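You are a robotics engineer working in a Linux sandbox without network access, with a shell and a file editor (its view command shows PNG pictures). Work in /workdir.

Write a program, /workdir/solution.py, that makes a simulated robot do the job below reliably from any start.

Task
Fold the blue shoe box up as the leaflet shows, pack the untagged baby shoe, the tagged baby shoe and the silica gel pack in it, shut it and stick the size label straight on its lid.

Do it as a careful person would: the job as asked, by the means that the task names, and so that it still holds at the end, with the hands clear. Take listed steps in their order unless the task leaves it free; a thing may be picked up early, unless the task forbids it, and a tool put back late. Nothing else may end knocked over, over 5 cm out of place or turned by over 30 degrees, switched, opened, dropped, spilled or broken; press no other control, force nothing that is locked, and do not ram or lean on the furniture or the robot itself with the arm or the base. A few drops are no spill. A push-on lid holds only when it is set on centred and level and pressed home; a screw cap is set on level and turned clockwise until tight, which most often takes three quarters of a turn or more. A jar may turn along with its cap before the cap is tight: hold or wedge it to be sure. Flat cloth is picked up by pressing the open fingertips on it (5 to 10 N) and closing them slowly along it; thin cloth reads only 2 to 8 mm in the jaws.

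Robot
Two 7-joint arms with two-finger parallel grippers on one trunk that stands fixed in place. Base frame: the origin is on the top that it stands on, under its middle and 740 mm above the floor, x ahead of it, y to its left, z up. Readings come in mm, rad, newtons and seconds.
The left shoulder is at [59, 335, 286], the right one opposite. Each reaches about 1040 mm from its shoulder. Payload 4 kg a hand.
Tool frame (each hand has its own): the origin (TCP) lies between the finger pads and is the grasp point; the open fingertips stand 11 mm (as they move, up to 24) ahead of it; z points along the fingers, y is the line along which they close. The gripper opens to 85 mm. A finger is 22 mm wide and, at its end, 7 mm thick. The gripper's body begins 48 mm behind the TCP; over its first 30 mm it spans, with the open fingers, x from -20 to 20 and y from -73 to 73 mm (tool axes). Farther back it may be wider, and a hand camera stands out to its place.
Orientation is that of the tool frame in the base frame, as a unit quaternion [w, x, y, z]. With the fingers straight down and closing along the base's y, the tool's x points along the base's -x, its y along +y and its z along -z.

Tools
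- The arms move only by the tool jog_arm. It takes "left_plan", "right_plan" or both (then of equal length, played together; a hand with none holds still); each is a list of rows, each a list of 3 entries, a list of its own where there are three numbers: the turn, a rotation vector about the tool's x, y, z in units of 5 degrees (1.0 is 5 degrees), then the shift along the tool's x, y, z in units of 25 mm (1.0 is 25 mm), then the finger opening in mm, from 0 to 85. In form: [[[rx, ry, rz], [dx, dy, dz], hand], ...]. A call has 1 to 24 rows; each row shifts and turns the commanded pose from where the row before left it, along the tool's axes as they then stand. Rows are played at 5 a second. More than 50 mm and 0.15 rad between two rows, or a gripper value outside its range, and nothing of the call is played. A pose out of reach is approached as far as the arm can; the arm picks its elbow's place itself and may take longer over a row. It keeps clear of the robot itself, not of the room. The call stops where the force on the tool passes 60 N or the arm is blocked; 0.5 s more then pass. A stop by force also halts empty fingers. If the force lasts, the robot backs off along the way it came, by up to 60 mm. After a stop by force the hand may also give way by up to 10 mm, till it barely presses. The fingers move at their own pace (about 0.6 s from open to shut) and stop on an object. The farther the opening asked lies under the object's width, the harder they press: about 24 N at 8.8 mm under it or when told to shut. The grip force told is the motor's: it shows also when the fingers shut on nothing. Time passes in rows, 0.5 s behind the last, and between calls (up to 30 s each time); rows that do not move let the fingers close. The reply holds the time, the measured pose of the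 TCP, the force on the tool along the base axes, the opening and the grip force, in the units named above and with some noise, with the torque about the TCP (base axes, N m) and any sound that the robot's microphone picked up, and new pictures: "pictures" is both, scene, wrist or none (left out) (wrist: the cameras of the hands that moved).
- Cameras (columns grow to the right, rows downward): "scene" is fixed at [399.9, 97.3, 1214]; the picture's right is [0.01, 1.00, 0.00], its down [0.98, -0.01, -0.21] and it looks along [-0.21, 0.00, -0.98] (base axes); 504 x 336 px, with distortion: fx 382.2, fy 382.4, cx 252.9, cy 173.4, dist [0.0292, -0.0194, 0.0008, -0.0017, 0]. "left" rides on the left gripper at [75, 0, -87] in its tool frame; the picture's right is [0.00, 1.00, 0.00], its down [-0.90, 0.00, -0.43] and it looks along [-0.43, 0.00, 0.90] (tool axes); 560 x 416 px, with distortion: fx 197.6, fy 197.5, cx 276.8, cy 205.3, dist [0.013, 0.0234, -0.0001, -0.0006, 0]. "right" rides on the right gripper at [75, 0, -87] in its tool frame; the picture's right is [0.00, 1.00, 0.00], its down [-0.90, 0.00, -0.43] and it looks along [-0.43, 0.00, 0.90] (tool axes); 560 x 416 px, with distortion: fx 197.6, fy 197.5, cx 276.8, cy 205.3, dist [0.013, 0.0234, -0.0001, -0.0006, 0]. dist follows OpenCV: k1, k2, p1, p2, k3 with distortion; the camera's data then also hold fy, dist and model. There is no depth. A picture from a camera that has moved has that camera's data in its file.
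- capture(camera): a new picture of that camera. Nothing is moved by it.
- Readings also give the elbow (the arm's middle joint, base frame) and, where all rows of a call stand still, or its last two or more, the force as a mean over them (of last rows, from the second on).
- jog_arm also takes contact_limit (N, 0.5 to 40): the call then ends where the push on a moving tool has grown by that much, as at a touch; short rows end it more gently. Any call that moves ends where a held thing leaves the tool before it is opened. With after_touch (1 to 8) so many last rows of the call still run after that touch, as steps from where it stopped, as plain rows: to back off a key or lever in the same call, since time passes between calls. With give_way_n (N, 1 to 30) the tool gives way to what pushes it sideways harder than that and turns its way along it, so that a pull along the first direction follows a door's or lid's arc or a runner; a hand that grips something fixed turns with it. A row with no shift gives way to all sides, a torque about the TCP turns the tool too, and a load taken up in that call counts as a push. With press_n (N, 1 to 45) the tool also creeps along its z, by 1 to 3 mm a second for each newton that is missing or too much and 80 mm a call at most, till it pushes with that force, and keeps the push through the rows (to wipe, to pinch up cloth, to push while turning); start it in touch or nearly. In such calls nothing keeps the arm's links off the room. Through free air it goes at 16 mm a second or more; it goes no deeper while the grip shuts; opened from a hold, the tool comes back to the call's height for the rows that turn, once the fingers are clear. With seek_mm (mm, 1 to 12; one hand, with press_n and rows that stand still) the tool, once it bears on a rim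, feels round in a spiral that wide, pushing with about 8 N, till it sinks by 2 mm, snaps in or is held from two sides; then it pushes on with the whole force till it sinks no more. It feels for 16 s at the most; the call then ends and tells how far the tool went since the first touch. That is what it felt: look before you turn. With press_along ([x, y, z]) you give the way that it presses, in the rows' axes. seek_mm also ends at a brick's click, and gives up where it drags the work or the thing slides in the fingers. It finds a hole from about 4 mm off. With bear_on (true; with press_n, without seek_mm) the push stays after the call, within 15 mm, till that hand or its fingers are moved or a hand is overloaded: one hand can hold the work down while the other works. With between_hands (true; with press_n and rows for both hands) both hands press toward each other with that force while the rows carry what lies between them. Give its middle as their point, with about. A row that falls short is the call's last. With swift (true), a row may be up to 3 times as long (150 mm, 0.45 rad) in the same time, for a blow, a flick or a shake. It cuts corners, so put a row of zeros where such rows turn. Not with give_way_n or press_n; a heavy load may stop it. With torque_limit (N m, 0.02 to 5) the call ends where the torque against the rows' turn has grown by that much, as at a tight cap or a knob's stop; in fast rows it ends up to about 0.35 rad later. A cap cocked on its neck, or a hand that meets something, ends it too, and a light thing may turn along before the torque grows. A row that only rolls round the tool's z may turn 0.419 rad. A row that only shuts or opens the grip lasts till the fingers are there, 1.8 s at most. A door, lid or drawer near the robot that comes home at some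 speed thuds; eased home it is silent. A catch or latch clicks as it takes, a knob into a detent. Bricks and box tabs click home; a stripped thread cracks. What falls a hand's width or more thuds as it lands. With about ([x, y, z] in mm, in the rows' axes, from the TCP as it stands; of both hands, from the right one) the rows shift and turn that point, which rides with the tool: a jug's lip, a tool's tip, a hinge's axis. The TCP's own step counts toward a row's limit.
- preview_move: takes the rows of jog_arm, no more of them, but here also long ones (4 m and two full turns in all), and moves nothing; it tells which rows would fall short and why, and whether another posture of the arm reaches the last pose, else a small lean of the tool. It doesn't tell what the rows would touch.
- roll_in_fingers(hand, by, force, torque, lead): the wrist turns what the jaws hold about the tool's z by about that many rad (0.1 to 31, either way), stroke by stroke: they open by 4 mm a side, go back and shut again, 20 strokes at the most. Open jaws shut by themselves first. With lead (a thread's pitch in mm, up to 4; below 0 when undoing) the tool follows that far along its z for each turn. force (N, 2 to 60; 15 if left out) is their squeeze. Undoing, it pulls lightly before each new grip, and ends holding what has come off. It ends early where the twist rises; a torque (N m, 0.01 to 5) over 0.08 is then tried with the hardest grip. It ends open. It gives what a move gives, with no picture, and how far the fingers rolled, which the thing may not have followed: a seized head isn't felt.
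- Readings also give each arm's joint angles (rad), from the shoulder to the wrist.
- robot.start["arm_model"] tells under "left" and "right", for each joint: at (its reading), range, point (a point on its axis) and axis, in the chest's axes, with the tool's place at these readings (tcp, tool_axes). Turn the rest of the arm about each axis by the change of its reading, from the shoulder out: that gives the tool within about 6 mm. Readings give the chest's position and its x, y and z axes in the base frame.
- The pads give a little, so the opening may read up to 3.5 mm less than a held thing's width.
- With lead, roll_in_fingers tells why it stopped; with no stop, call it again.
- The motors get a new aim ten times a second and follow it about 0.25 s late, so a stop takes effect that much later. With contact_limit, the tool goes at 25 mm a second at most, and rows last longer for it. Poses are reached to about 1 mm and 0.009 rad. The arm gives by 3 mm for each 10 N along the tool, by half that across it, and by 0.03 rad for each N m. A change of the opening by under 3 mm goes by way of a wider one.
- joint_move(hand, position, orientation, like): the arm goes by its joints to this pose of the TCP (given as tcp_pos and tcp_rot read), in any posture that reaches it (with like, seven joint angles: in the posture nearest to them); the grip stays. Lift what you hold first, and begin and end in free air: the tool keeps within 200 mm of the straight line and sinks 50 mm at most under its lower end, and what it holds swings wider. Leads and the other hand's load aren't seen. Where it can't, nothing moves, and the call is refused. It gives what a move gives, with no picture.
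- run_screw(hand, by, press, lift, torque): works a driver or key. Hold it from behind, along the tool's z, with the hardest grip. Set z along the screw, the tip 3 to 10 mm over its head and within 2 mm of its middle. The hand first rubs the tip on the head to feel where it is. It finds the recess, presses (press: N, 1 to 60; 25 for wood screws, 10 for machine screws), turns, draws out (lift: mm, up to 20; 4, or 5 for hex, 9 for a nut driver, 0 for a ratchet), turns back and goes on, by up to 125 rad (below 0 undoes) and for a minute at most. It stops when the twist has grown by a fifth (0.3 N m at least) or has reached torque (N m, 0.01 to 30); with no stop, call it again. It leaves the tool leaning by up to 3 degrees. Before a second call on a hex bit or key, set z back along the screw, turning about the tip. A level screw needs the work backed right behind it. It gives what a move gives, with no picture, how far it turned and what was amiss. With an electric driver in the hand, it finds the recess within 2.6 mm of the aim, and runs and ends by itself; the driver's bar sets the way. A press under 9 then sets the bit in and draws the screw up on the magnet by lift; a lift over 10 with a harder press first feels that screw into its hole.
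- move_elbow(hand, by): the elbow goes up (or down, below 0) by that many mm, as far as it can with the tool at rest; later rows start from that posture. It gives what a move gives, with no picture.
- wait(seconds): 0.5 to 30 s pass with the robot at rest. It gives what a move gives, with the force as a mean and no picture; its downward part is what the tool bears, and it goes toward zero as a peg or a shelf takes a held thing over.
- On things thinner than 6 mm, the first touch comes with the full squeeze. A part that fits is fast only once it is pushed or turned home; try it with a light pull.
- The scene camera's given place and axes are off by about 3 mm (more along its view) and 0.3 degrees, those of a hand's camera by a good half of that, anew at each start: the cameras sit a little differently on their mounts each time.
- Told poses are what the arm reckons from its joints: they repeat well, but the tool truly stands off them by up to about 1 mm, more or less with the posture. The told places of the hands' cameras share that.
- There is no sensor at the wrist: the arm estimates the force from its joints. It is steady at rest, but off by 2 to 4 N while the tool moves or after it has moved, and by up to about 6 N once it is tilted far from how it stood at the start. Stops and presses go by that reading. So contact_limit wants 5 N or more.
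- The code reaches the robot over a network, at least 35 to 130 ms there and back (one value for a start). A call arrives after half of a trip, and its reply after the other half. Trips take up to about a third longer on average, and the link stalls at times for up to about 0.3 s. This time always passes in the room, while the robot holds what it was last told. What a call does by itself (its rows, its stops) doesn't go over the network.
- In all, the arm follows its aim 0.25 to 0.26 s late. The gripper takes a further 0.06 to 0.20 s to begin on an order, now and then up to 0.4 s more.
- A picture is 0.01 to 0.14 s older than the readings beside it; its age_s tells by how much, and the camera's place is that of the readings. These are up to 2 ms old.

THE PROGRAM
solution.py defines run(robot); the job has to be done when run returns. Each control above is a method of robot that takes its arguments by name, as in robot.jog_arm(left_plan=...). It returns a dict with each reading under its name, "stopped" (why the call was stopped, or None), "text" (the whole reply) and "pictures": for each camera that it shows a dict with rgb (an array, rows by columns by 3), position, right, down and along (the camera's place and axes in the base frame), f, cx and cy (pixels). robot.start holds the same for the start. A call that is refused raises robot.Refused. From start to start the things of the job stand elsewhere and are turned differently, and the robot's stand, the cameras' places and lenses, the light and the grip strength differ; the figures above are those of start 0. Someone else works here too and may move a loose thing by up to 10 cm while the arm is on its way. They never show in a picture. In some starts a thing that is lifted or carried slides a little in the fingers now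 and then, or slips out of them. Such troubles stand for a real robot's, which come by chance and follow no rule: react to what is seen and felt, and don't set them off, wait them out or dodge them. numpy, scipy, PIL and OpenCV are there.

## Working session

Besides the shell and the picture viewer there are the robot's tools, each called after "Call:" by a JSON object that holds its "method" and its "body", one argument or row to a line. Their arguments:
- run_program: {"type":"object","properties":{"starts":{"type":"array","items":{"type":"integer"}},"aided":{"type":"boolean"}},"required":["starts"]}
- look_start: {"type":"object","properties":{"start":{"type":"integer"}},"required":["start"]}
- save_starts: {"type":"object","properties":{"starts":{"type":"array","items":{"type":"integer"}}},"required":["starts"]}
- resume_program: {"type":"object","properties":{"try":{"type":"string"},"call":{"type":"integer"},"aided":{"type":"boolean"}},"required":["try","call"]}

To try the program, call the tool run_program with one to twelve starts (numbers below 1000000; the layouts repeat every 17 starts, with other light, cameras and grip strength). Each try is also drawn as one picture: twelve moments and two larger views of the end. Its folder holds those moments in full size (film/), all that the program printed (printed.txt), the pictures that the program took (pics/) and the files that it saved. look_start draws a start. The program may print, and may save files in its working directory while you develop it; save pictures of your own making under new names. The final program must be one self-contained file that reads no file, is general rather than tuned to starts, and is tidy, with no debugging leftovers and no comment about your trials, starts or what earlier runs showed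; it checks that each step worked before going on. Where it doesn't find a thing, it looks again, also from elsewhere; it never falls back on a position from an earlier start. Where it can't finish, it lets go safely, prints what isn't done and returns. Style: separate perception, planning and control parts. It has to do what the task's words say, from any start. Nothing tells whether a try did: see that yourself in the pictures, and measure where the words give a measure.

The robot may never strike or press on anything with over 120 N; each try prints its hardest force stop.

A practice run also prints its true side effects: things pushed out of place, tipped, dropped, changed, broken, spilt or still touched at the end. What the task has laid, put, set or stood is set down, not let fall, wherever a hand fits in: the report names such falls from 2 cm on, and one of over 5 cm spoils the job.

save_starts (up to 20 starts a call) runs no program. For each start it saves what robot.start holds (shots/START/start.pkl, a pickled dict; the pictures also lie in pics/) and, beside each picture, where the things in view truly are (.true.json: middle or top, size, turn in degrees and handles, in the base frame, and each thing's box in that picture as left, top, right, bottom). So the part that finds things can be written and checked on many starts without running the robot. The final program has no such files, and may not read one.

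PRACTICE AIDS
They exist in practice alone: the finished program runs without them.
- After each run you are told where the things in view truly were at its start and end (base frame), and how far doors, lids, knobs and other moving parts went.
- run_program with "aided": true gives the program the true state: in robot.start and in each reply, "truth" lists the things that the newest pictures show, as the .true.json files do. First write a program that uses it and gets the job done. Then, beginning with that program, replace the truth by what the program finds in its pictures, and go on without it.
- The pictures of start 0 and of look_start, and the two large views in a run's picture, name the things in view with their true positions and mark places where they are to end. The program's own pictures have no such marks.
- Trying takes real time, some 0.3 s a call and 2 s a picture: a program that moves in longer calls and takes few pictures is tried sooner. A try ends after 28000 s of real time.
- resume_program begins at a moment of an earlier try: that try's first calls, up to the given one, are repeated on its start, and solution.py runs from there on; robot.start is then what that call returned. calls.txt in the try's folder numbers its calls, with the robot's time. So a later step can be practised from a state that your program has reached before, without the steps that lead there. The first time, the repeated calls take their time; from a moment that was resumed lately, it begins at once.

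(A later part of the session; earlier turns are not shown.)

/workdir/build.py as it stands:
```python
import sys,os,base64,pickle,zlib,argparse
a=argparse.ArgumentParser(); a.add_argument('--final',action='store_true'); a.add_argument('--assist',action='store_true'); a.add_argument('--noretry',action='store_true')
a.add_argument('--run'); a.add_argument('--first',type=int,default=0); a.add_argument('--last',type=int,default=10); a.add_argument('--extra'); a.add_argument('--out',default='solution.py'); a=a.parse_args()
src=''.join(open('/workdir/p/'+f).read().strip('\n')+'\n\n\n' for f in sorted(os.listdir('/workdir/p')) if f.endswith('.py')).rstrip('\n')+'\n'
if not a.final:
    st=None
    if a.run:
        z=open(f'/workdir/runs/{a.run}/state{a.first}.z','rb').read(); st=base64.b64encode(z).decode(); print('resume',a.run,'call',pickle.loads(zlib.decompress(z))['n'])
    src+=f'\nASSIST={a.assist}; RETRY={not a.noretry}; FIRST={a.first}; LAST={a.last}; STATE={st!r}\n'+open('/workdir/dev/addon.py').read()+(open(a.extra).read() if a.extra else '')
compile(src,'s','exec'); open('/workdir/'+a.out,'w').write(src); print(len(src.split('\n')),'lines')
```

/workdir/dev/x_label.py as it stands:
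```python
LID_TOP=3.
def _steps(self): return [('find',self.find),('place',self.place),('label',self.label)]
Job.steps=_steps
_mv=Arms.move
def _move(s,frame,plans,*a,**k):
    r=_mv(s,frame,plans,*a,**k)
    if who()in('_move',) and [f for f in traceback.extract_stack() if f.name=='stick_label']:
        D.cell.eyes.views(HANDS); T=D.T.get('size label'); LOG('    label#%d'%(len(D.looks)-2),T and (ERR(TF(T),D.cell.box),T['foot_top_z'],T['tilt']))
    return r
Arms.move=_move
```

```bash
cd /workdir && cat p/e_job*
```

```text
# ======================================================================================
# The job
# ======================================================================================

def with_retries(step, cell, *arguments, free=HANDS, tries=3):
    """Do a step; when it goes wrong, take the free hands back and begin it again."""
    for left in reversed(range(tries)):
        try:
            return step(cell, *arguments)
        except Trouble:
            if not left:
                raise
            cell.let_go(free)


def expect_fold(angles, crease, least, what):
    if angles[crease] < least:
        raise Trouble(f'{what} did not stay folded')


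def push_blank(cell, path):
    """Press on the flat blank with both hands and slide them along the path. The blank follows most of the way."""
    arms, presses = cell.arms, pushers([cell.box] + path, cell.room())
    cell.travel({hand: cell.box.way(press['start'][0]) for hand, press in presses.items()})
    arms.move(cell.box, {hand: press['press'] for hand, press in presses.items()})
    arms.move(BASE, {hand: [frame.way(press['press'][-1]) for frame in path] + [path[-1].way(way) for way in press['leave']]
                     for hand, press in presses.items()})
    cell.box = cell.box.toward(path[-1], 0.75)
    cell.look_at_box(slack=20)


def place_blank(cell):
    """Slide the flat blank to where both arms can fold it. Tells which side is to be folded first."""
    stretch, path = choose_place([first_stretch(side) for side in (1, -1)], cell.box, {}, cell.room())
    goal = path[-1] if path else cell.box
    for _ in range(12):
        if cell.box.distance(goal) < 10:
            return stretch.side
        push_blank(cell, slide_path(cell.box, goal, box_cloud([{}]), cell.room())[1][:6])
    raise Trouble('the flat box could not be slid into reach')


def fold_front_wall(cell, side):
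    crew = Crew(cell, side, front_wall_script())
    crew.approach(crew.script.edge.above(), crew.script.hold['start'][0])
    angles = cell.look_at_box({'front': range(0, 91, 10)})
    crew.hold('press')
    if angles['front'] < 15:
        crew.lift_edge()
    cell.look_at_box({'front': range(0, 91, 10)})
    crew.work('fold')
    cell.arms.wait(12)
    crew.work('leave')
    crew.hold('leave')
    expect_fold(cell.look_at_box({'front': range(30, 111, 10)}), 'front', 72, 'the front wall')


def fold_back_wall(cell, side):
    """Raise the back wall by its ear on this side, and keep hold of the ear."""
    crew, ear = Crew(cell, side, back_wall_script()), ('back ear', side)
    crew.approach(crew.script.edge.above(), crew.script.hold['start'][0])
    angles = cell.look_at_box({ear: range(0, 61, 10)})
    crew.hold('press')
    if angles[ear] < 15:
        crew.lift_edge()
    crew.work('pinch')
    crew.expect_card("the back wall's ear")
    crew.work('raise')
    crew.expect_card("the back wall's ear")
    crew.work('bear')
    crew.hold('leave')
    cell.folds.update({'back': 88, ear: 55})


def fold_ears(cell, side):
    front, back = ('front ear', side), ('back ear', side)
    crew = Crew(cell, side, ears_script(back_ear_out=cell.folds.get(back, 0) < 40))
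    crew.approach(crew.script.work['start'][0])
    cell.look_at_box()
    crew.work('back')
    cell.folds[back] = 85
    cell.look_at_box({back: range(0, 121, 10)})
    crew.work('front')
    cell.folds[front] = 55
    cell.look_at_box({front: range(0, 91, 10)})
    crew.work('squeeze', 'leave')
    cell.folds[front] = 80
    crew.approach(side_wall_script().edge.above())
    angles = cell.look_at_box({front: range(0, 121, 10), back: range(0, 121, 10)})
    for ear in (front, back):
        expect_fold(angles, ear, 50, 'an ear')


def raise_side_wall(cell, side):
    crew, outer, inner = Crew(cell, side, side_wall_script()), ('outer', side), ('inner', side)
    crew.approach(crew.script.edge.above())
    crew.lift_edge()
    crew.work('pinch')
    crew.expect_card('the side panel')
    crew.work('raise', 'let go')
    cell.folds.update({outer: 50, ('top', side): 30, inner: 30})
    expect_fold(cell.look_at_box({outer: range(0, 91, 10), inner: range(0, 91, 10)}), outer, 25, 'the side panel')


def latch_side_wall(cell, side):
    """Roll the inner wall in over the ears and press the wall down until its tabs click into the floor."""
    crew, arms = Crew(cell, side, side_wall_script()), cell.arms
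    clicks = arms.clicks
    for runs in (('tip in', 'straddle', 'roll'), ('flatten',)):
        crew.work(*runs)
        if norm(arms.force(crew.worker)) > 28:
            raise Trouble('the inner wall jammed')
    crew.move(latch_press(13.5, 16))
    for width in (9, 8.2, 9.7, 8.6, 10.3, 7.6) * 2:
        if arms.clicks > clicks:
            crew.move(latch_press(10.5, 11))
            cell.folds.update(side_folded(side))
            return
        crew.move(latch_press(width, 11))
    raise Trouble('the tabs of a side wall did not click home')


def fold_side(cell, side):
    worker = [hand_on(cell.box, side)]
    for step in (fold_ears, raise_side_wall):
        with_retries(step, cell, side, free=worker)
    latch_side_wall(cell, side)


def slide_box(cell, side, stretches):
    """Slide the box by the finished wall that the hand on this side holds. Tells the stretch chosen."""
    stretch, path = choose_place(stretches, cell.box, cell.folds, cell.room())
    if path:
        hand, held = hand_on(cell.box, side), on_side(side, wall_grip(58, 0, 0))
        cell.travel({other(hand): lookout(other(hand), PARKED)})
        cell.arms.move(BASE, {hand: [frame.way(held) for frame in path]})
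        cell.box = path[-1]
    return stretch


def change_hold(cell, side):
    """The hand that folded this side takes the wall, and the other hand lets go of its ear."""
    crew, ear = Crew(cell, -side, back_wall_script()), ('back ear', -side)
    wall_hand = Crew(cell, side, None)
    wall_hand.move([wall_grip(40, 14, rows=2), wall_grip(58, 14, 0, rows=2), wall_grip(58, 0, 0, rows=3)])
    wall_hand.expect_card('the side wall', limits=(7.5, 12))
    crew.work('leave')
    cell.folds.update({**WALLS_UP, ear: 55})
    cell.look_at_box({ear: range(20, 91, 10)})
    slide_box(cell, side, [second_stretch(-side)])
    wall_hand.move([wall_grip(55, 0, 0, rows=2)])


def finish_folding(cell, side):
    """The hands let go of the box after the one on this side has slid it. Tells which side shuts the lid."""
    cell.folds.update(OPEN_BOX)
    crew = Crew(cell, side, None)
    Crew(cell, -side, None).move([wall_grip(36, 14, rows=2), wall_grip(60, 14, rows=2), wall_grip(60, 30, rows=2), wall_grip(140, 30)])
    crew.move([wall_grip(58, 0, 0, rows=2)])
    cell.look_at_box()
    stretch = slide_box(cell, side, [last_stretch(each) for each in (1, -1)])
    crew.move([wall_grip(58, 30, 0, rows=3), wall_grip(140, 30, 0)])
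    cell.view_box()
    cell.look_at_box()
    return stretch.side


def come_to(cell, name, plan_for):
    """Bring a hand over a thing, as planned for the place where it is then seen to be. Returns the plan."""
    for _ in range(4):
        before = cell.things[name]
        plan = plan_for(before)
        cell.travel_alone(plan.hand, before.way(plan.above()._replace(width=85)))
        if not cell.recognise(name, cell.eyes.view(plan.hand), before):
            cell.search(name)
        if before.distance(cell.things[name]) < 20:
            cell.travel_alone(plan.hand, cell.things[name].way(plan.above()))
            return plan
    raise Trouble(f'the {name} did not keep still')


def pack(cell, name, toes, row):
    arms = cell.arms
    grasp = come_to(cell, name, lambda frame: choose_grasp(name, frame, toes, row, cell.box, cell.around(name)))
    hand = grasp.hand
    arms.move(cell.things[name], {hand: [*grasp.take(), grasp.shut.shifted((0, 0, 30), step=15)]}, carrying=True)
    expect_held(arms, name, grasp)
    cell.loads[hand] = load_spheres(name, grasp.shut)
    solids = cell.around(name) + TABLE_TOP + arm_solids(other(hand), arms.told[other(hand)])
    arms.play({hand: carry(hand, arms.told[hand], arms.roll(hand), cell.box.way(grasp.over_slot(105)), cell.box, solids,
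                           cell.loads[hand])}, carrying=True)
    expect_held(arms, name, grasp)
    cell.look_at_box(cameras=[hand, 'scene'], slack=1)
    arms.move(cell.box, {hand: [grasp.over_slot(88, step=15)]}, carrying=True)
    arms.move(cell.box, {hand: [grasp.over_slot(4, step=12)]}, touch=10, carrying=True)
    level = arms.measured(hand).p[2] - grasp.shut.p[2]
    arms.move(cell.box, {hand: grasp.leave(level)})
    del cell.things[name], cell.loads[hand]
    cell.packed[name] = grasp.slot


def expect_held(arms, name, grasp):
    width = arms.width(grasp.hand)
    if not (grasp.shut.width + 2 < width < grasp.shut.width + 10 if name == GEL else 4 < width < 14):
        raise Slipped(f'the {name} is not in the fingers')


def fold_flap(cell, side):
    crew = Crew(cell, side, flap_script())
    crew.approach(crew.script.work['start'][0], crew.script.hold['start'][0])
    cell.look_at_box()
    crew.hold('pinch')
    crew.work('pinch')
    crew.expect_card("the lid's flap")
    crew.work('fold', 'leave')
    crew.hold('leave')
    cell.folds['flap'] = 55


def shut_lid(cell, side):
    """Both hands fold the wings and lower the lid; the hand on this side then tucks in the flap."""
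    arms, script = cell.arms, wing_script()
    wings = [Crew(cell, each, script) for each in (side, -side)]

    def both(*names):
        arms.move(cell.box, {crew.worker: [on_side(crew.side, way) for name in names for way in script.work[name]] for crew in wings})

    cell.travel({crew.worker: cell.box.way(on_side(crew.side, script.work['start'][0])) for crew in wings})
    cell.look_at_box({'flap': range(0, 91, 10)})
    both('pinch')
    for crew in wings:
        crew.expect_card('a wing of the lid')
    both('fold', 'lower')
    wings[0].work('leave')
    lid = Crew(cell, side, lid_script())
    lid.work('start', 'take')
    wings[1].work('leave', 'away')
    lid.work('fold', 'lower', 'push', 'leave')
    cell.folds.update(SHUT_BOX)
    cell.packed.clear()
    cell.look_at_box()
    lid.work('press')
    cell.view_box()
    expect_fold(cell.look_at_box({'lid': range(40, 96, 5)}), 'lid', 87, 'the lid')


def peel_label(cell):
    """Take the label by its free edge and pull it off the feeder, gently enough to leave the feeder standing."""
    arms = cell.arms
    hold = come_to(cell, LABEL, lambda frame: choose_label_hold(frame, cell.box, cell.around(LABEL))[0])
    hand, frame = hold.hand, cell.things[LABEL]
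    arms.wait(0.5)
    at_rest, z, hardest = arms.force(hand)[2], 92, 0
    arms.move(frame, {hand: [*hold.take(), hold.peeled(z)]})
    for _ in range(120):
        arms.wait(1)
        pull = at_rest - arms.force(hand)[2]
        hardest = max(hardest, pull)
        if pull < 6.5:
            z += min(6, (8 - pull) / 2)
            arms.move(frame, {hand: [hold.peeled(z)]}, carrying=True)
        if z > 150 or z > 125 and hardest < 3.5:
            break
    if hardest < 3.5 or z <= 150:
        raise Trouble('the label did not come off the feeder')
    arms.move(frame, {hand: [hold.lower_finger(-20, 185)]}, carrying=True)
    cell.loads[hand] = hold.load()
    return hold


def stick_label(cell, taken):
    arms, hand, presser = cell.arms, taken.hand, other(taken.hand)
    _, hold, place = choose_label_hold(cell.things[LABEL], cell.box, cell.around(LABEL), taken)
    for _ in range(3):
        frame = cell.box.frame(place)
        dabbing = choose_dabbing(hold, frame, cell.around())
        cell.travel({presser: lookout(presser, PARKED)})
        cell.travel({hand: frame.way(hold.over_lid())})
        cell.travel({presser: frame.way(dabbing.above()._replace(width=85))})
        cell.look_at_box(cameras=[presser, 'scene'])
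        if frame.distance(cell.box.frame(place)) < 15:
            break
    slip = cell.look_at_label(hand, frame, hold)
    frame = cell.box.frame(place)
    held = frame.frame(slip.inverse())
    arms.move(held, {hand: [hold.over_lid()._replace(rows=2), *hold.lay()]})
    del cell.loads[hand]
    arms.move(frame, {presser: [dabbing.above()._replace(rows=3), *dabbing.pin()]})
    arms.move(held, {hand: hold.leave()})
    cell.travel({hand: lookout(hand, PARKED)})
    arms.move(frame, {presser: dabbing.dabs()})
    cell.view_box()
    cell.look_at_box()
    found = fit(cell.eyes.views(HANDS), lid_label_model(LID_TOP), cell.box.frame(place), slack=10)
    if found.quality < 0.5 or abs(wrap(found.frame.yaw - frame.yaw)) > 8:
        raise Trouble('the label is not seen to lie straight on the lid')


class Job:
    """The steps in their order."""

    def __init__(self, robot):
        self.robot, self.cell = robot, Cell(robot)
        self.side = self.lid_side = self.toes = self.rows = None

    def steps(self):
        return [('find the things', self.find), ('put the blank in reach', self.place),
                ('fold up the front and back walls', self.long_walls), ('fold the first side wall', self.first_side),
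                ('fold the second side wall', self.second_side), ('set the box ready for packing', self.make_ready),
                *((f'pack the {name}', lambda name=name: self.pack(name)) for name in (UNTAGGED, TAGGED, GEL)),
                ('shut the box', self.shut), ('stick the label on', self.label)]

    def find(self):
        self.cell.survey(self.robot.start['pictures'])

    def place(self):
        self.side = with_retries(place_blank, self.cell)

    def long_walls(self):
        with_retries(fold_front_wall, self.cell, self.side)
        with_retries(fold_back_wall, self.cell, -self.side)

    def first_side(self):
        fold_side(self.cell, self.side)

    def second_side(self):
        change_hold(self.cell, self.side)
        fold_side(self.cell, -self.side)

    def make_ready(self):
        self.lid_side = finish_folding(self.cell, self.side)
        self.toes, self.rows = choose_packing(self.cell.things, self.cell.box, self.cell.around)

    def pack(self, name):
        with_retries(pack, self.cell, name, self.toes, self.rows[name], tries=5)

    def shut(self):
        with_retries(fold_flap, self.cell, -self.lid_side)
        shut_lid(self.cell, self.lid_side)

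    def label(self):
        stick_label(self.cell, with_retries(peel_label, self.cell))
        self.cell.travel({hand: lookout(hand, PARKED) for hand in HANDS})


def run(robot):
    job = Job(robot)
    steps = job.steps()
    for number, (_, step) in enumerate(steps):
        try:
            step()
        except (Trouble, robot.Refused) as trouble:
            job.cell.let_go()
            print(f'Stopped: {trouble}. Not done: {"; ".join(name for name, _ in steps[number:])}.')
            return
    print('The box is folded, packed, shut and labelled.')
```

```bash
cd /workdir && cat dev/addon.py && cat mtest.py && cat p/c4_handling.py
```

```text
# ---------------- development only ----------------
import pickle, time, traceback, base64, zlib
np.set_printoptions(precision=1, suppress=True, linewidth=220)
class D:
    log=None; T={}; seen=[]; n=0; pics=0; looks=[]; cell=None; t=0
def LOG(*a): print(*a, file=D.log, flush=True)
TN={UNTAGGED:'untagged baby shoe',TAGGED:'tagged baby shoe',GEL:'silica gel pack',LABEL:'size label'}
TF=lambda t:Frame(t['centre'][0],t['centre'][1],t['yaw'])
def ERR(F,T,per=360): return vec(*T.local(F.origin)[:2],(F.yaw-T.yaw+per/2)%per-per/2)
def AB(k): return k if isinstance(k,str) else ('r' if k[1]>0 else 'l')+''.join(w[0] for w in k[0].split())
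def true_angles():
    a={}
    for k in D.seen:
        t=D.T[k]
        if 'now' in t and k.startswith('blue shoe box '):
            w=k[14:].split(); s={'left':-1,'right':1}.get(w[0]); r=' '.join(w[1:] if s else w)
            name={'outer wall':'outer','inner wall':'inner','wall top':'top','front wall':'front','back wall':'back'}.get(r,r)
            name='wing' if 'wing' in name or 'dust' in name or (s and 'flap' in name) else 'flap' if 'flap' in name else name
            a[(name,s) if s else name]=t['now']
    return a
class Proxy:
    def __init__(s,r): s.r=r; s.start=r.start; s.Refused=r.Refused; s.note(r.start)
    def note(s,r):
        if r.get('truth'):
            D.seen=list({*(D.seen if s.__dict__.get('last')=='capture' else []),*(t['name'] for t in r['truth'])})
            for t in r['truth']: D.T[t['name']]=t
    def __getattr__(s,name):
        def call(**k):
            D.n+=1; r=getattr(s.r,name)(**k); s.note(r); s.last=name; D.t=r.get('time_s',D.t)
            if name=='capture': D.pics+=1
            extra=[l for l in r['text'].split('\n') if not l.startswith(('left_','right_','chest','time_s','left joints','right joints','stops so far'))]
            if extra and name!='capture': LOG('   !',D.n,extra)
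            return r
        return call
def wrapm(cls,name):
    def deco(f):
        old=getattr(cls,name); setattr(cls,name,lambda self,*a,**k:f(old,self,*a,**k))
    return deco
@wrapm(Arms,'play')
def _(old,s,paths,*a,**k):
    who=[f for f in traceback.extract_stack() if f.name not in ('_','<lambda>','play','move','work','hold','travel','approach','travel_alone','both')][-1]
    trav=any(f.name=='travel' for f in traceback.extract_stack())
    for h,path in paths.items():
        m=reach_margin(h,*stacked(path)); r=np.abs(arm_posture(h,*stacked(path))[2])
        if m.min()<-3 or r.max()>172: LOG('  TIGHT',who.name,'travel'*trav,h,'reach %.0f at %d/%d'%(m.min(),m.argmin(),len(m)),path[m.argmin()].p.round(),vec(*arm_posture(h,path[m.argmin()].p,path[m.argmin()].R)).round(),'roll %.0f at %d'%(r.max(),r.argmax()))
    try: return old(s,paths,*a,**k)
    finally:
        B=spin(D.cell.box.yaw if D.cell.box else 0)
        LOG(' %d t%.0f %s%s %d'%(D.n,D.t,who.name,'>' if trav else '',max(map(len,paths.values()))),*['%s %s'%(h[0],s.told[h].p.round()) +' r%.0f'%s.roll(h) if trav else '%s e%s F%s w%.1f r%.0f'%(h[0],s.lag(h)@B,(s.force(h)@B).round(),s.width(h),s.roll(h)) for h in paths])
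@wrapm(Eyes,'view')
def _(old,s,camera,picture=None):
    v=old(s,camera,picture); c=D.cell
    D.looks.append(dict(camera=camera,index=D.pics if picture is None else 0,call=D.n,cover=[np.float32(p) for p in robot_shape(s.arms,camera)],cast=s.casts.get(camera,0),mounts=dict(s.mounts),
        box=c.box and tuple(c.box),folds=dict(c.folds),things={k:tuple(f) for k,f in c.things.items()},packed={k:tuple(f) for k,f in c.packed.items()},truth=copy.deepcopy(D.T),angles=true_angles(),way=tuple(s.arms.measured(camera,s.arms.width(camera))) if camera in HANDS else None))
    return v
_fit=fit
def fit(*a,**k):
    D.fit=_fit(*a,**k); return D.fit
@wrapm(Cell,'look_at_box')
def _(old,s,doubts={},cameras=HANDS,**kw):
    before=s.box; t=time.process_time(); first=len(D.looks); prior=dict(s.folds)
    try: d=old(s,doubts,cameras,**kw)
    except Trouble:
        if not ASSIST: raise
        d={**{k:0 for k in CREASE_PLAY},**s.folds}; LOG('  LOST')
    D.looks[first].update(doubts=doubts,count=len(D.looks)-first,prior=prior)
    T=D.T.get('blue shoe box'); A=true_angles(); e=ERR(s.box,TF(T)) if T else vec(0,0,0)
    LOG('  LOOK#%d %s moved%s err%s%s q%.2f n%d %.1fs'%(first,who(),ERR(s.box,before),e,'' if 'blue shoe box' in D.seen else '(old)',D.fit.quality,D.fit.support,time.process_time()-t),
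        *['%s%s=%.0f/%s'%(AB(k),'?'*(k in doubts),v,'%.0f'%A[k] if k in A else '-') for k,v in d.items() if k in doubts or abs(v)>8 or abs(A.get(k,0))>8], 'tilt%s'%T['tilt'] if T and T['tilt'] else '')
    if ASSIST and T:
        if 'blue shoe box' in D.seen and (norm(e[:2])>3 or abs(e[2])>2): s.box=TF(T); LOG('  ASSIST frame')
        for k in doubts:
            if k in A and abs(A[k]-d[k])>12: d[k]=s.folds[k]=A[k]; LOG('  ASSIST',AB(k))
    return d
def who(): return [f for f in traceback.extract_stack() if f.name not in ('_','<lambda>','who')][-1].name
@wrapm(Cell,'recognise')
def _(old,s,name,views,near):
    ok=old(s,name,views,near); T=D.T.get(TN[name])
    LOG('  SEE#%d'%(len(D.looks)-1),name,ok,ok and (vec(*s.things[name]),T and ERR(s.things[name],TF(T),180 if name==GEL else 360)),T and (T['centre'],T['yaw'],T['tilt']))
    return ok
@wrapm(Cell,'look_at_label')
def _(old,s,hand,frame,hold):
    try: r=old(s,hand,frame,hold)
    except Slipped: LOG('  HELD LABEL lost'); raise
    T=D.T.get('size label'); LOG('  HELD#%d'%(len(D.looks)-2),vec(*r),'q%.2f n%d'%(D.fit.quality,D.fit.support),D.fit.details['slope'],T and (ERR(TF(T),frame),T['centre'],T['tilt'])); return r
@wrapm(Cell,'let_go')
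def _(old,s,*a):
    import sys; LOG('  TROUBLE',repr(sys.exc_info()[1]),[f.name for f in traceback.extract_tb(sys.exc_info()[2])][1:])
    s.eyes.views((*HANDS,'scene')); LOG('  state#%d'%(len(D.looks)-3),{AB(k):round(v) for k,v in true_angles().items() if abs(v)>4})
    if not RETRY: raise KeyboardInterrupt
    return old(s,*a)
def logged(name):
    old=globals()[name]
    def f(*a,**k):
        t=time.process_time(); r=old(*a,**k); LOG('  PLAN',name,FMT[name](r),'%.0fs'%(time.process_time()-t)); return r
    globals()[name]=f
FMT={'choose_place':lambda r:(r[0].side,r[1] and vec(*r[1][-1])),'choose_packing':str,'choose_label_hold':str,'pushers':lambda r:[(h,p['press'][-1].p) for h,p in r.items()]}
for _n in FMT: logged(_n)
def state(job):
    c=job.cell
    return dict(n=D.n,told={h:tuple(w) for h,w in c.arms.told.items()},casts=c.eyes.casts,mounts=c.eyes.mounts,box=c.box and tuple(c.box),folds=c.folds,things={k:tuple(f) for k,f in c.things.items()},packed={k:tuple(f) for k,f in c.packed.items()},
        table=c.table and (c.table.edges,[np.uint8(np.minimum(g,250)) for g in c.table.gaps]),job={k:v for k,v in job.__dict__.items() if k not in('robot','cell')},T=D.T)
def restore(job,d):
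    c=job.cell; D.n=d['n']; D.T=d['T']; c.arms.told={h:Way(*w) for h,w in d['told'].items()}; c.eyes.casts.update(d['casts']); c.eyes.mounts.update(d['mounts'])
    c.box=d['box'] and Frame(*d['box']); c.folds=d['folds']; c.things={k:Frame(*f) for k,f in d['things'].items()}; job.__dict__.update(d['job']); c.packed={k:Frame(*f) for k,f in d['packed'].items()}
    if d['table']: c.table=TableMap.__new__(TableMap); c.table.edges=d['table'][0]; c.table.gaps=[g*1. for g in d['table'][1]]
def run(robot):
    D.log=open('log.txt','w'); robot=Proxy(robot); job=Job(robot); D.cell=job.cell; steps=job.steps()
    if STATE: restore(job,pickle.loads(zlib.decompress(base64.b64decode(STATE))))
    try:
        for i,(name,step) in list(enumerate(steps))[FIRST:LAST+1]:
            open('state%d.z'%i,'wb').write(zlib.compress(pickle.dumps(state(job)))); LOG('== %d %s call %d t%.0f'%(i,name,D.n,D.t))
            try: step()
            except (Trouble,robot.Refused) as e:
                print('stopped in',i,name,repr(e)); job.cell.let_go(); return
            T=D.T.get('blue shoe box')
            if T and i==0: LOG('  blank',ERR(job.cell.box,TF(T)),vec(*job.cell.eyes.casts.values())*100)
            if T and i>5: LOG('  INBOX',*['%s %s z%s tilt%s'%(n[:5],ERR(TF(D.T[t]),TF(T)),D.T[t]['foot_top_z'],D.T[t]['tilt']) for n,t in TN.items() if t in D.T and norm(ERR(TF(D.T[t]),TF(T))[:2])<150])
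        open('state%d.z'%(LAST+1),'wb').write(zlib.compress(pickle.dumps(state(job)))); LOG('== END call %d t%.0f'%(D.n,D.t)); print('end')
    except KeyboardInterrupt: print('stopped',i,name)
    except Exception: LOG(traceback.format_exc()); print('crash',i,traceback.format_exc()[-300:])
    finally: open('looks.z','wb').write(zlib.compress(pickle.dumps(D.looks)))
# offline crash test of the whole job with a kinematic mock and stubbed perception
import sys,os,time,pickle,numpy as np; sys.path.insert(0,'/workdir'); os.chdir('/tmp')
import solution as S, ptest, mock
for n in map(int,sys.argv[1:]):
    r=mock.Mock(n); B,th,TM=ptest.layout(n); real=S.Cell.__dict__['survey']
    def survey(c,p):
        c.view_from(S.LOOKOUTS[0]); c.view_from(S.LOOKOUTS[1]); c.box=S.Frame(*B); c.table=TM; c.view_box()
        for k,f in th.items(): c.close_view(f.origin+(0,0,25)); c.things[k]=S.Frame(*f)
    S.Cell.survey=survey
    def look(c,doubts={},cameras=0,**k):
        return {k:(0 if S.who() in('look',) and 0 else 90) if k in doubts and max(doubts[k])>92 or k in doubts and k[0] in('outer',) else 0 for k in S.CREASE_PLAY}
    S.Cell.look_at_box=look; S.Cell.recognise=lambda *a:True; S.expect_fold=S.expect_held=lambda *a:0; S.Crew.expect_card=lambda *a,**k:0
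    S.Arms.lag=lambda s,h:-3*S.vec(1,1,1); S.Eyes.view=lambda *a:None; S.Cell.look_at_label=lambda *a:S.BASE; S.fit=lambda v,m,f,**k:S.Fit(f,{},1,100); S.Arms.force=lambda s,h:S.vec(0,0,-4.*(S.who()=='force' or 1)*(s.told[h].width==0))
    oj=r.jog_arm
    def jog(**k): x=oj(**k); x['text']='click'; return x
    r.jog_arm=jog; t=time.time(); S.D.n=0
    S.run(r); print(n,'robot %.0fs calls %d cpu %.0fs'%(r.r['time_s'],r.calls,time.time()-t))
    sys.stdout.flush()
    for h in ():
        p=np.array([a for a,b,c in r.trace[h]]); R=np.array([b for a,b,c in r.trace[h]]); print('  ',h,'reach %.0f roll %.0f'%(S.reach_margin(h,p,R).min(),abs(S.arm_posture(h,p,R)[2]).max()))
    os.system('grep -E "PLAN|TROUBLE|Error|==" /tmp/log.txt' if len(sys.argv)==2 else 'grep -E "TIGHT|TROUBLE|Error" /tmp/log.txt')

# ======================================================================================
# Planning: looking, packing and labelling
# ======================================================================================

# x, y, z and camera azimuth of the left hand; the right hand's places are their mirror images
LOOKOUTS = ((300, 330, 420, 0), (330, 560, 330, 40), (550, 300, 350, 180), (120, 650, 330, -60), (420, 170, 330, 100))
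PARKED = LOOKOUTS[1]


def lookout(hand, place):
    x, y, z, camera = place
    return on_hand(hand, tcp_at((x, y, z), down(camera), 85))


def on_hand(hand, way):
    """The left hand's waypoint, mirrored for the right hand."""
    return way if hand == 'left' else way._replace(p=way.p * (1, -1, 1), R=way.R * np.outer((1, -1, 1), (1, -1, 1)))


def viewpoint(point, distance, solids, now, rolls):
    """One of the hands in `now`, and a waypoint from which its camera sees the point at this distance."""
    choices = []
    for hand, camera, (azimuth, tilt) in itertools.product(
            now, range(0, 360, 45), [(0, 0), *itertools.product(range(0, 360, 45), (15, 30))]):
        way = tips_at(point, lean(azimuth, tilt) @ down(camera), 85).drawn_back(distance)
        effort = norm(way.p - now[hand].p) / 42 + abs(arm_posture(hand, way.p, way.R)[2] - rolls[hand]) / 8
        choices.append((tilt + effort + awkwardness(hand, [way], solids, 30), hand, way))
    return min(choices, key=lambda choice: choice[0])[1:]


class Grasp(NamedTuple):
    """How a hand takes a thing (its own frame) and where it puts it down (the box's frame)."""
    cost: float
    hand: str
    open: Way
    shut: Way
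    loose: Way
    slot: Frame

    def above(self):
        return self.open.drawn_back(110)

    def take(self):
        return [self.open.drawn_back(45), self.open.paced(10), self.shut._replace(rows=4)]

    def over_slot(self, height, **pace):
        """The shut hand in the box's frame, with the thing this high over the table."""
        return self.slot.way(self.shut.shifted((0, 0, height), **pace))

    def leave(self, level):
        loose = self.slot.way(self.loose.shifted((0, 0, level)))
        return [loose._replace(rows=3), loose.drawn_back(45, step=15), loose.drawn_back(45).shifted((0, 0, 80))]


def grasp_choices(name, toes, row):
    """Effort, waypoints (open, shut, loose) and slot of each grasp, for shoes whose toes point to side `toes`.

    A shoe is pinched by that side of its collar which will face the middle of the box, and lies in
    the front or the back row (-1, +1). The gel pack lies ahead of the toes.
    """
    for tilt in (0, 15, -15, 30, -30):
        if name == GEL:
            for camera, turn in itertools.product(range(0, 360, 90), (0, 180)):
                R, width = lean(camera, tilt) @ down(camera), 40 if camera % 180 else 30
                slot = Frame(toes * (69 if width == 40 else 72), -2, turn - camera)
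                if tilt * cos(turn) * toes <= 0:
                    yield (abs(tilt) + 8 * (width == 30),
                           [tips_at((0, 0, 9 + 6 * sin(abs(tilt))), R, width + play) for play in (22, -6, 8)], slot)
        else:
            for camera in (FRONT, BACK):
                z = 36 if tilt else 32
                point, R = (16 * toes * row, -29.5 - (52 - z) * sin(tilt) / cos(tilt), z), lean(BACK, tilt) @ down(camera)
                yield abs(tilt), [tips_at(point, R, width) for width in (22, 0, 18)], Frame(-22 * toes, 27.2 * row, -90 * toes)


def choose_grasp(name, frame, toes, row, box, around):
    """The handiest grasp of a thing that stands at `frame` amid the solids `around`."""
    walls, choices = box_solids(box, OPEN_BOX) + STAND, []
    for hand, (effort, ways, slot) in itertools.product(HANDS, grasp_choices(name, toes, row)):
        grasp = Grasp(effort, hand, *ways, slot)
        at_thing = [frame.way(way) for way in (grasp.above(), *grasp.take())]
        at_box = [box.way(way) for way in (grasp.over_slot(105), *grasp.leave(4))]
        choices.append(grasp._replace(cost=effort + awkwardness(hand, at_thing, around) + awkwardness(hand, at_box, walls, 0)))
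    return min(choices, key=lambda grasp: grasp.cost)


def choose_packing(things, box, around):
    """The side that the toes point to, and each thing's row."""
    def cost(choice):
        return sum(choose_grasp(name, things[name], choice[0], row, box, around(name)).cost for name, row in choice[1].items())

    return min(((toes, {UNTAGGED: row, TAGGED: -row, GEL: 0}) for toes in (1, -1) for row in (1, -1)), key=cost)


def load_spheres(name, shut):
    """Spheres round a thing that is held by the waypoint `shut`, in the tool's frame."""
    middles, radius = (vec((0, 0, 12)), 24) if name == GEL else (vec(*((0, y, 30) for y in (-40, 0, 40))), 31)
    return (middles - shut.p) @ shut.R, np.full(len(middles), radius)


def carry(hand, start, roll, goal, box, solids, load):
    """Rows that carry a thing low to the box, round its standing lid if need be."""
    choices = [route(hand, start, roll, goal, solids, load)]
    for side in (1, -1):
        gate = goal._replace(p=box.place((250 * side, -15, goal.p[2])))
        cost, path = route(hand, start, roll, gate, solids, load)
        choices.append((cost + 6 + short(10, reach_margin(hand, gate.p, gate.R)), path + straight(gate, goal.paced(35))))
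    return min(choices, key=lambda choice: choice[0])[1]


LID_TOP = 76
LABEL_GRIP = 13                             # the label is held this far inside its free edge
LABEL_OVERHANG = 23                         # this much of it stands out over the feeder
FREE_LENGTH = LABEL_SIZE[1] - LABEL_GRIP


class LabelHold(NamedTuple):
    """A hand that pinches the label's free edge, leaning away from it. Waypoints are in the label's frame."""
    hand: str
    camera: int
    tilt: int

    def lower_finger(self, out, z, width=0, **pace):
        """The lower fingertip this far outside the label's free edge."""
        R = lean(FRONT, self.tilt) @ down(self.camera)
        return tips_at((0, -LABEL_SIZE[1] / 2 - out, z), R, width, -1 if R[2, 1] > 0 else 1, **pace)

    def above(self):
        return self.lower_finger(45, 135, 32)

    def take(self):
        """The lower finger comes up under the free edge and bends it up until it lies on the pad."""
        slope = 90 - self.tilt

        def under(angle, width, rows=2):
            return self.lower_finger(LABEL_OVERHANG * (cos(angle) - 1) - LABEL_GRIP * cos(slope),
                                     LABEL_HEIGHT + LABEL_OVERHANG * sin(angle) - LABEL_GRIP * sin(slope), width, rows=rows)

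        low = under(-14, 32)
        return [low.shifted((0, -32, 0)), low.paced(8), under(0, 32), under(slope / 3, 26), under(slope * 2 / 3, 18),
                under(slope - 5, 10), under(slope - 5, 0, rows=4)]

    def peeled(self, z):
        return self.lower_finger(-LABEL_GRIP - 4 - min(12, (z - 92) * 0.6), z, step=4)

    def over_lid(self, height=82):
        return self.lower_finger(-LABEL_GRIP - 12, LID_TOP + height)

    def lay(self):
        """The label is swung down about its far edge."""
        return [self.lower_finger(FREE_LENGTH * cos(angle) - LABEL_SIZE[1], LID_TOP + FREE_LENGTH * sin(angle), step=4)
                for angle in (*range(100 - self.tilt, 12, -10), 9)]

    def leave(self):
        return [self.lay()[-1].opened(6), *(self.lower_finger(out, LID_TOP + 9, 6, step=2) for out in (-3, 8, 20)),
                self.lower_finger(60, LID_TOP + 60, 8, step=15)]

    def load(self):
        """Spheres round the held label, in the tool's frame."""
        middles = vec(*itertools.product((-34, 0, 34), (0,), fingertip(0) + vec(5, 35, 65)))
        return middles, np.full(len(middles), 24)


def choose_label_hold(label, box, around, taken=None):
    """How the label is taken off the feeder (unless it has been), how it is held over the lid, and its place there."""
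    choices = []
    for hand, camera in [taken[:2]] if taken else itertools.product(HANDS, (0, 180)):
        def best(holds, ways):
            return min(((effort + awkwardness(hand, [frame.way(way) for way in ways(hold)], around), hold, frame)
                        for effort, hold, frame in holds), key=lambda choice: choice[0])

        taking = best([(45 - tilt, LabelHold(hand, camera, tilt), label) for tilt in (45, 35, 25)],
                      lambda hold: (hold.above(), *hold.take(), hold.peeled(150)))
        laying = best([((55 - tilt) / 2 + turn / 12, LabelHold(hand, camera, tilt), box.frame(Frame(20, 0, turn)))
                       for tilt in (55, 45, 35) for turn in (0, 180)],
                      lambda hold: (hold.over_lid(), *hold.lay(), hold.leave()[-1]))
        choices.append((taking[0] + laying[0], taking[1], laying[1], box.inverse().frame(laying[2])))
    return min(choices, key=lambda choice: choice[0])[1:]


class Dabbing(NamedTuple):
    """The other hand's shut fingers pin the label's far half down and then press it on all over."""
    R: np.ndarray

    def over(self, x, y, height, **pace):
        return tips_at((x, y, LID_TOP + tip_corner(self.R) + height), self.R, 0, **pace)

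    def above(self):
        return self.over(0, 45, 20).drawn_back(150)

    def pin(self):
        return [self.over(0, 25, 17), self.over(0, 25, -4, step=6)]

    def dabs(self):
        spots = [(x, y) for row, y in enumerate((36, 12, -12, -36)) for x in (39, 13, -13, -39)[::(-1) ** row]]
        return [self.over(0, 25, 8, step=6), *(way for spot in spots for way in (
            self.over(*spot, 8), self.over(*spot, -4, step=6), self.over(*spot, -4), self.over(*spot, 8, step=6))), self.above()]


def choose_dabbing(hold, frame, around):
    hand = other(hold.hand)
    solids = sum((arm_solids(hold.hand, frame.way(way)) for way in (hold.over_lid(), *hold.lay()[::2])), around)
    choices = []
    for camera, (azimuth, tilt) in itertools.product(range(0, 360, 30), [(0, 0), *itertools.product(range(0, 360, 30), (12, 25))]):
        dabbing = Dabbing(lean(azimuth, tilt) @ down(camera))
        ways = [frame.way(way) for way in (dabbing.above(), dabbing.over(0, 25, 40))]
        cost = 3 * short(45, solids.clearance(*arm_cloud(hand, ways))) + short(25, arm_margin(
            hand, *stacked(ways + [frame.way(dabbing.over(x, y, 0)) for x in (-39, 39) for y in (-36, 36)])))
        choices.append((cost + tilt / 3 + abs(wrap(camera - BACK)) / 20, dabbing))
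    return min(choices, key=lambda choice: choice[0])[1]
```

```bash
cd /workdir && cat p/d1_arms.py p/d2_cell.py p/d3_crew.py
```

```text
# ======================================================================================
# Control
# ======================================================================================

class Arms:
    """Plays waypoints on the robot and keeps track of what each hand was last told."""

    def __init__(self, robot):
        self.robot = robot
        self.reading = robot.start
        self.clicks = 0
        self.told = {hand: self.measured(hand, min(85., self.width(hand))) for hand in HANDS}

    def measured(self, hand, width=None):
        w, x, y, z = self.reading[hand + '_tcp_rot']
        return Way(vec(*self.reading[hand + '_tcp_pos']), Rotation.from_quat([x, y, z, w]).as_matrix(),
                   self.told[hand].width if width is None else width)

    def width(self, hand):
        return self.reading[hand + '_width']

    def force(self, hand):
        return vec(*self.reading[hand + '_ft_force'])

    def lag(self, hand):
        """How far the hand is pushed off the place it was told."""
        return self.measured(hand).p - self.told[hand].p

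    def roll(self, hand):
        """The last joint's angle, in the sense of arm_posture."""
        return math.degrees(self.reading[hand + '_joint angles'][6]) * (-1 if hand == 'left' else 1)

    def wait(self, seconds):
        self._note(self.robot.wait(seconds=seconds))

    def picture(self, camera):
        return self.robot.capture(camera=camera)['pictures'][camera]

    def move(self, frame, plans, touch=None, carrying=False):
        """Move the hands through waypoints given in a frame. Tells whether a touch ended the move."""
        return self.play({hand: in_rows(self.told[hand], [frame.way(way) for way in ways])
                          for hand, ways in plans.items()}, touch, carrying)

    def play(self, paths, touch=None, carrying=False):
        """Play waypoints that lie one row apart; the shorter path waits at its end."""
        for _ in range(8):
            length = max(map(len, paths.values()))
            paths = {hand: path + path[-1:] * (length - len(path)) for hand, path in paths.items()}
            for first in range(0, length, 24):
                self._jog({hand: path[first:first + 24] for hand, path in paths.items()}, touch)
                if self.reading['stopped'] or 'out of reach' in self.reading['text']:
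                    break
            else:
                return False
            text = self.reading['text']
            self._after_stop(paths)
            let_go = re.search(r'stopped in row (\d+).*held thing left', text)
            if let_go and carrying:
                raise Slipped('the thing slipped out of the fingers')
            if 'out of reach' in text:
                raise Trouble('a pose was out of reach')
            if not let_go:
                if touch is None:
                    raise Trouble('a hand was blocked')
                return True
            row = first + max(0, int(let_go.group(1)) - 2)
            paths = {hand: straight(self.told[hand], path[row]) + path[row + 1:] for hand, path in paths.items()}
        raise Trouble('a move was stopped again and again')

    def swing(self, hand, goal):
        """Go to a pose in free air by the joints, in whatever posture reaches it."""
        x, y, z, w = Rotation.from_matrix(goal.R).as_quat()
        try:
            self._note(self.robot.joint_move(hand=hand, position=goal.p.tolist(), orientation=[w, x, y, z]))
        except self.robot.Refused as refusal:
            raise Trouble('no posture reaches a pose') from refusal
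        self.told[hand] = self.measured(hand)

    def _note(self, reading):
        self.reading = reading
        self.clicks += reading['text'].count('click')

    def _jog(self, paths, touch=None):
        call = {} if touch is None else {'contact_limit': touch}
        for hand, path in paths.items():
            rows = []
            for way in path:
                last = self.told[hand]
                turn = Rotation.from_matrix(last.R.T @ way.R).as_rotvec(degrees=True)
                rows.append([(turn / 5).tolist(), (last.R.T @ (way.p - last.p) / 25).tolist(), float(way.width)])
                self.told[hand] = way
            call[hand + '_plan'] = rows
        self._note(self.robot.jog_arm(**call))

    def _after_stop(self, moved):
        """A stop leaves both hands told to stay where they are; a hand that held on is told again."""
        stopped = self.reading['stopped']
        idle = {hand: self.told[hand] for hand in HANDS if hand not in moved}
        for hand in HANDS if stopped else moved:
            self.told[hand] = self.measured(hand)
        for hand, way in idle.items():
            if norm(way.p - self.told[hand].p) > 2.5:
                self._jog({hand: straight(self.told[hand], way.paced(8))[:24]})
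                if self.reading['stopped']:
                    self.told = {each: self.measured(each) for each in HANDS}



SURE = 0.85                                 # the score from which a close view is believed
CREASE_PLAY = {name: 5 if 'ear' in name[0] else 3 for name in PANELS if name != 'floor'}


class Cell:
    """The robot at its table: what it knows of the things there, how it finds them and how it gets about."""

    def __init__(self, robot):
        self.arms = Arms(robot)
        self.eyes = Eyes(self.arms)
        self.box, self.folds = None, {}
        self.things = {}                    # the frames of those that are still on the table
        self.packed = {}                    # the frames, in the box's frame, of those that lie in it
        self.loads = {}                     # spheres (tool frame) round what a hand carries
        self.table = None

    def room(self, but=None):
        return sum((thing_solids(name, frame) for name, frame in self.things.items() if name != but), Solids(clutter=self.table))

    def around(self, but=None):
        """Everything that stands on the table."""
        return self.room(but) + STAND + (box_solids(self.box, self.folds) if self.box else Solids())

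    def path_to(self, hand, goal, mind_other=True):
        told = self.arms.told
        solids = self.around() + TABLE_TOP + (arm_solids(other(hand), told[other(hand)]) if mind_other else Solids())
        return route(hand, told[hand], self.arms.roll(hand), goal, solids, self.loads.get(hand))[1]

    def travel(self, goals):
        """Take the hands through free air to these waypoints, together where they cannot meet."""
        told = self.arms.told
        if len(goals) == 2:
            paths = {hand: self.path_to(hand, goal, mind_other=False) for hand, goal in goals.items()}
            if gap_between(paths) > min(40, *(gap_between({hand: [ways[hand]] for hand in HANDS}) - 2 for ways in (told, goals))):
                self.arms.play(paths)
                return
        for hand in sorted(goals, key=lambda hand: -gap_between({hand: [goals[hand]], other(hand): [told[other(hand)]]})):
            self.arms.play({hand: self.path_to(hand, goals[hand])}, carrying=hand in self.loads)

    def travel_alone(self, hand, goal):
        """Take one hand there, and the other one out of its way."""
        self.travel({hand: goal, other(hand): lookout(other(hand), PARKED)})

    def view_from(self, place):
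        self.travel({hand: lookout(hand, place) for hand in HANDS})
        return self.eyes.views((*HANDS, 'scene'))

    def close_view(self, point, distance=130):
        hand, way = viewpoint(point, distance, self.around(), self.arms.told, {hand: self.arms.roll(hand) for hand in HANDS})
        self.travel_alone(hand, way)
        return self.eyes.view(hand)

    def view_box(self):
        """Bring both hands to where they see the box from its two ends."""
        goals = {}
        for side in (1, -1):
            hand = hand_on(self.box, side)
            goals.update([viewpoint(self.box.place((160 * side, -30, 0)), 230, self.around(), {hand: self.arms.told[hand]},
                                    {hand: self.arms.roll(hand)})])
        self.travel(goals)

    def shapes(self, but=None):
        """Convex pieces that cover the things found so far."""
        frames = {**self.things, **{name: self.box.frame(slot) for name, slot in self.packed.items()}}
        pieces = [piece for name, frame in frames.items() if name != but for piece in thing_shape(name, frame)]
        for hand, (middles, radii) in self.loads.items():
            way = self.arms.measured(hand)
            pieces += [capsule(middle, middle, radius + 8) for middle, radius in zip(middles @ way.R.T + way.p, radii)]
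        return pieces

    def survey(self, first_pictures):
        """Find the blank, the things and the table, and calibrate the hands' cameras on the blank."""
        views = [self.eyes.view(camera, picture) for camera, picture in first_pictures.items()]
        for count, place in enumerate(LOOKOUTS):
            views += self.view_from(place)
            self.eyes.balance(views)
            blank = find_blank(views) if count else None
            if blank:
                break
        else:
            raise Trouble('the flat box was not found')
        self.box = blank.frame
        blank = box_model({}).placed(self.box)[0][1]
        self.table = TableMap(views, blank)
        self.view_box()
        views += self.eyes.views(HANDS)
        self.eyes.balance(views)
        self.box = fit(views, box_model({}), self.box, calibrate=(*HANDS, 'scene')).frame
        for name in (UNTAGGED, TAGGED, GEL, LABEL):
            self.search(name, views)
        self.table = TableMap(views, blank + self.shapes())

    def candidates(self, name, views, hints=()):
        found = find_thing(name, [view.without(self.shapes(but=name)) for view in views], hints)
        return [(each.frame, score) for each, score in found
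                if score > (0.2 if self.table.inside(each.frame.origin) > -40 else SURE)]

    def recognise(self, name, view, hint):
        """Note the thing's frame if the view surely shows it near the hint."""
        for frame, score in self.candidates(name, [view], [hint]):
            if score > SURE and norm(frame.origin - hint.origin) < 130:
                turned = name == GEL and abs(wrap(frame.yaw - hint.yaw)) > 90
                self.things[name] = frame.frame(Frame(0, 0, 180 * turned))
                return True
        return False

    def search(self, name, views=()):
        """Look closely where the thing was last seen or where the views suggest it, then from elsewhere."""
        views, hints = list(views), [self.things[name]] if name in self.things else []
        for place in (*LOOKOUTS, None):
            hints += [frame for frame, _ in (self.candidates(name, views)[:2] if views else ())]
            for _ in range(3):
                if hints:
                    hint = hints.pop(0)
                    close = self.close_view(hint.origin + (0, 0, LABEL_HEIGHT if name == LABEL else 25))
                    if self.recognise(name, close, hint):
                        return
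                    hints[:0] = [frame for frame, score in self.candidates(name, [close])[:1]
                                 if score > 0.5 and norm(frame.origin - hint.origin) > 25]
            if place is not None:
                views, hints = views[-6:] + self.view_from(place), []
        raise Trouble(f'the {name} was not found')

    def look_at_box(self, doubts=None, cameras=HANDS, slack=8):
        """Measure the box's frame, thought to be off by `slack` at most, and its creases.

        `doubts` lists the angles that some creases may have. Returns the angles of all creases.
        """
        doubts = doubts or {}
        views = [view.without(self.shapes()) for view in self.eyes.views(cameras)]
        for crease, angles in doubts.items():
            self.folds[crease] = likeliest_fold(views, self.box, self.folds, crease, angles)
        model = box_model(self.folds, CREASE_PLAY)
        found = locate(views, model, [self.box], slack) if slack > 8 else fit(views, model, self.box, slack=slack)
        if found.quality < 0.55:
            views += [view.without(self.shapes()) for view in self.eyes.views({*HANDS, 'scene'} - set(cameras))]
            seeds = [self.box.frame(Frame(*shift)) for shift in itertools.product((-70, 0, 70), (-70, 0, 70), (-15, 0, 15))]
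            found = max(fit(views, model, self.box, slack=slack), locate(views, model, seeds, 24),
                        key=lambda each: each.quality * each.support)
        if found.quality < 0.4:
            raise Trouble('the box was lost from sight')
        self.box = found.frame
        self.folds.update({crease: found.details[crease] for crease in doubts})
        return found.details

    def look_at_label(self, hand, frame, hold):
        """How the label has shifted in the fingers, which hold it over this frame."""
        way = self.arms.measured(hand)
        model = held_label_model(frame.local(way.p + way.R[:, 2] * fingertip(0)), 90 - hold.tilt, LABEL_GRIP)
        views = self.eyes.views((other(hand), 'scene'))
        starts = [Model(model.parts, {**model.details, 'yaw': (yaw, 10), 'y': (y, 6)}) for yaw in (0, -14, 14) for y in (0, 7)]
        found = max((fit(views, start, frame, slack=0.01) for start in starts), key=lambda each: each.quality)
        if found.quality < 0.35:
            raise Slipped('the label is not in the fingers')
        return Frame(*(found.details[name] for name in ('x', 'y', 'yaw')))

    def let_go(self, hands=HANDS):
        """Open the fingers a little and take the hands back along them."""
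        for hand in hands:
            self.loads.pop(hand, None)
            way = self.arms.measured(hand, min(85., self.arms.width(hand) + 18))
            if way.p[2] < 280:
                back = way.drawn_back(60, step=15)
                try:
                    self.arms.move(BASE, {hand: [way.opened(way.width), back, back.shifted((0, 0, 60), step=20)]}, touch=20)
                except Trouble:
                    continue


class Crew:
    """The two hands at a script: the one on the given side of the box works, the other one holds."""

    def __init__(self, cell, side, script):
        self.cell, self.arms, self.side, self.script = cell, cell.arms, side, script
        self.worker, self.holder = hand_on(cell.box, side), hand_on(cell.box, -side)

    def approach(self, work=None, hold=None):
        """Travel to these waypoints."""
        self.cell.travel({hand: self.cell.box.way(on_side(self.side, way))
                          for hand, way in ((self.worker, work), (self.holder, hold)) if way is not None})

    def move(self, ways, hand=None, **how):
        return self.arms.move(self.cell.box, {hand or self.worker: [on_side(self.side, way) for way in ways]}, **how)

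    def work(self, *names, **how):
        return self.move([way for name in names for way in self.script.work[name]], **how)

    def hold(self, *names):
        self.move([way for name in names for way in self.script.hold[name]], self.holder)

    def expect_card(self, what, hand=None, limits=(1.8, 6.5)):
        if not limits[0] < self.arms.width(hand or self.worker) < limits[1]:
            raise Trouble(f'{what} is not between the fingers')

    def lift_edge(self):
        """Feel for the panel's free edge, press against it and swing it up."""
        edge, box = self.script.edge, self.cell.box
        out = spin(box.yaw) @ (edge.out * (self.side, 1, 1))
        spot = box.place((edge.point + edge.out * edge.length) * (self.side, 1, 1))
        level = -4 if self.cell.table.inside(spot) < -30 else -0.7
        for squeeze in (5.2, 6.8, 8.4):
            told = edge.length - 7
            self.move(edge.beside(level) + [edge.against(told, level)])
            for _ in range(4):
                felt = told + self.arms.lag(self.worker) @ out
                if felt - told > squeeze - 0.8:
                    break
                told = felt - squeeze - 0.5
                self.move([edge.against(told, level)])
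            arc = edge.arc(felt, felt - told, level)
            self.move(arc[:6])
            if norm(self.arms.lag(self.worker)) > 2.5:
                self.move(arc[6:])
                return
            self.move([edge.finger(edge.length + 9, 25, 6)])
        raise Trouble('the edge of a panel could not be lifted')
```

```bash
cd /workdir && python3 build.py --assist --noretry --extra dev/x_label.py && timeout 500 python3 mtest.py 16 2>&1 | tail -20
```

```text
2306 lines
end
16 robot 176s calls 70 cpu 11s
== 0 find call 0 t0
== 1 place call 9 t31
  PLAN choose_place (1, array([415.,  25.,  90.])) 4s
  PLAN pushers [('left', array([140.  ,   3.75,  23.16])), ('right', array([-140.  ,   10.  ,   21.14]))] 0s
  PLAN pushers [('left', array([140.  ,  10.  ,  21.14])), ('right', array([-140.  ,   10.  ,   21.14]))] 0s
  PLAN pushers [('left', array([140.  ,  10.  ,  21.14])), ('right', array([-140.  ,   10.  ,   21.14]))] 0s
== 2 label call 19 t54
  PLAN choose_label_hold (LabelHold(hand='left', camera=0, tilt=45), LabelHold(hand='left', camera=0, tilt=45), Frame(x=np.float64(20.0), y=np.float64(0.0), yaw=-180.0)) 0s
  PLAN choose_label_hold (LabelHold(hand='left', camera=0, tilt=45), LabelHold(hand='left', camera=0, tilt=45), Frame(x=np.float64(20.0), y=np.float64(0.0), yaw=-180.0)) 0s
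== END call 101 t176
```

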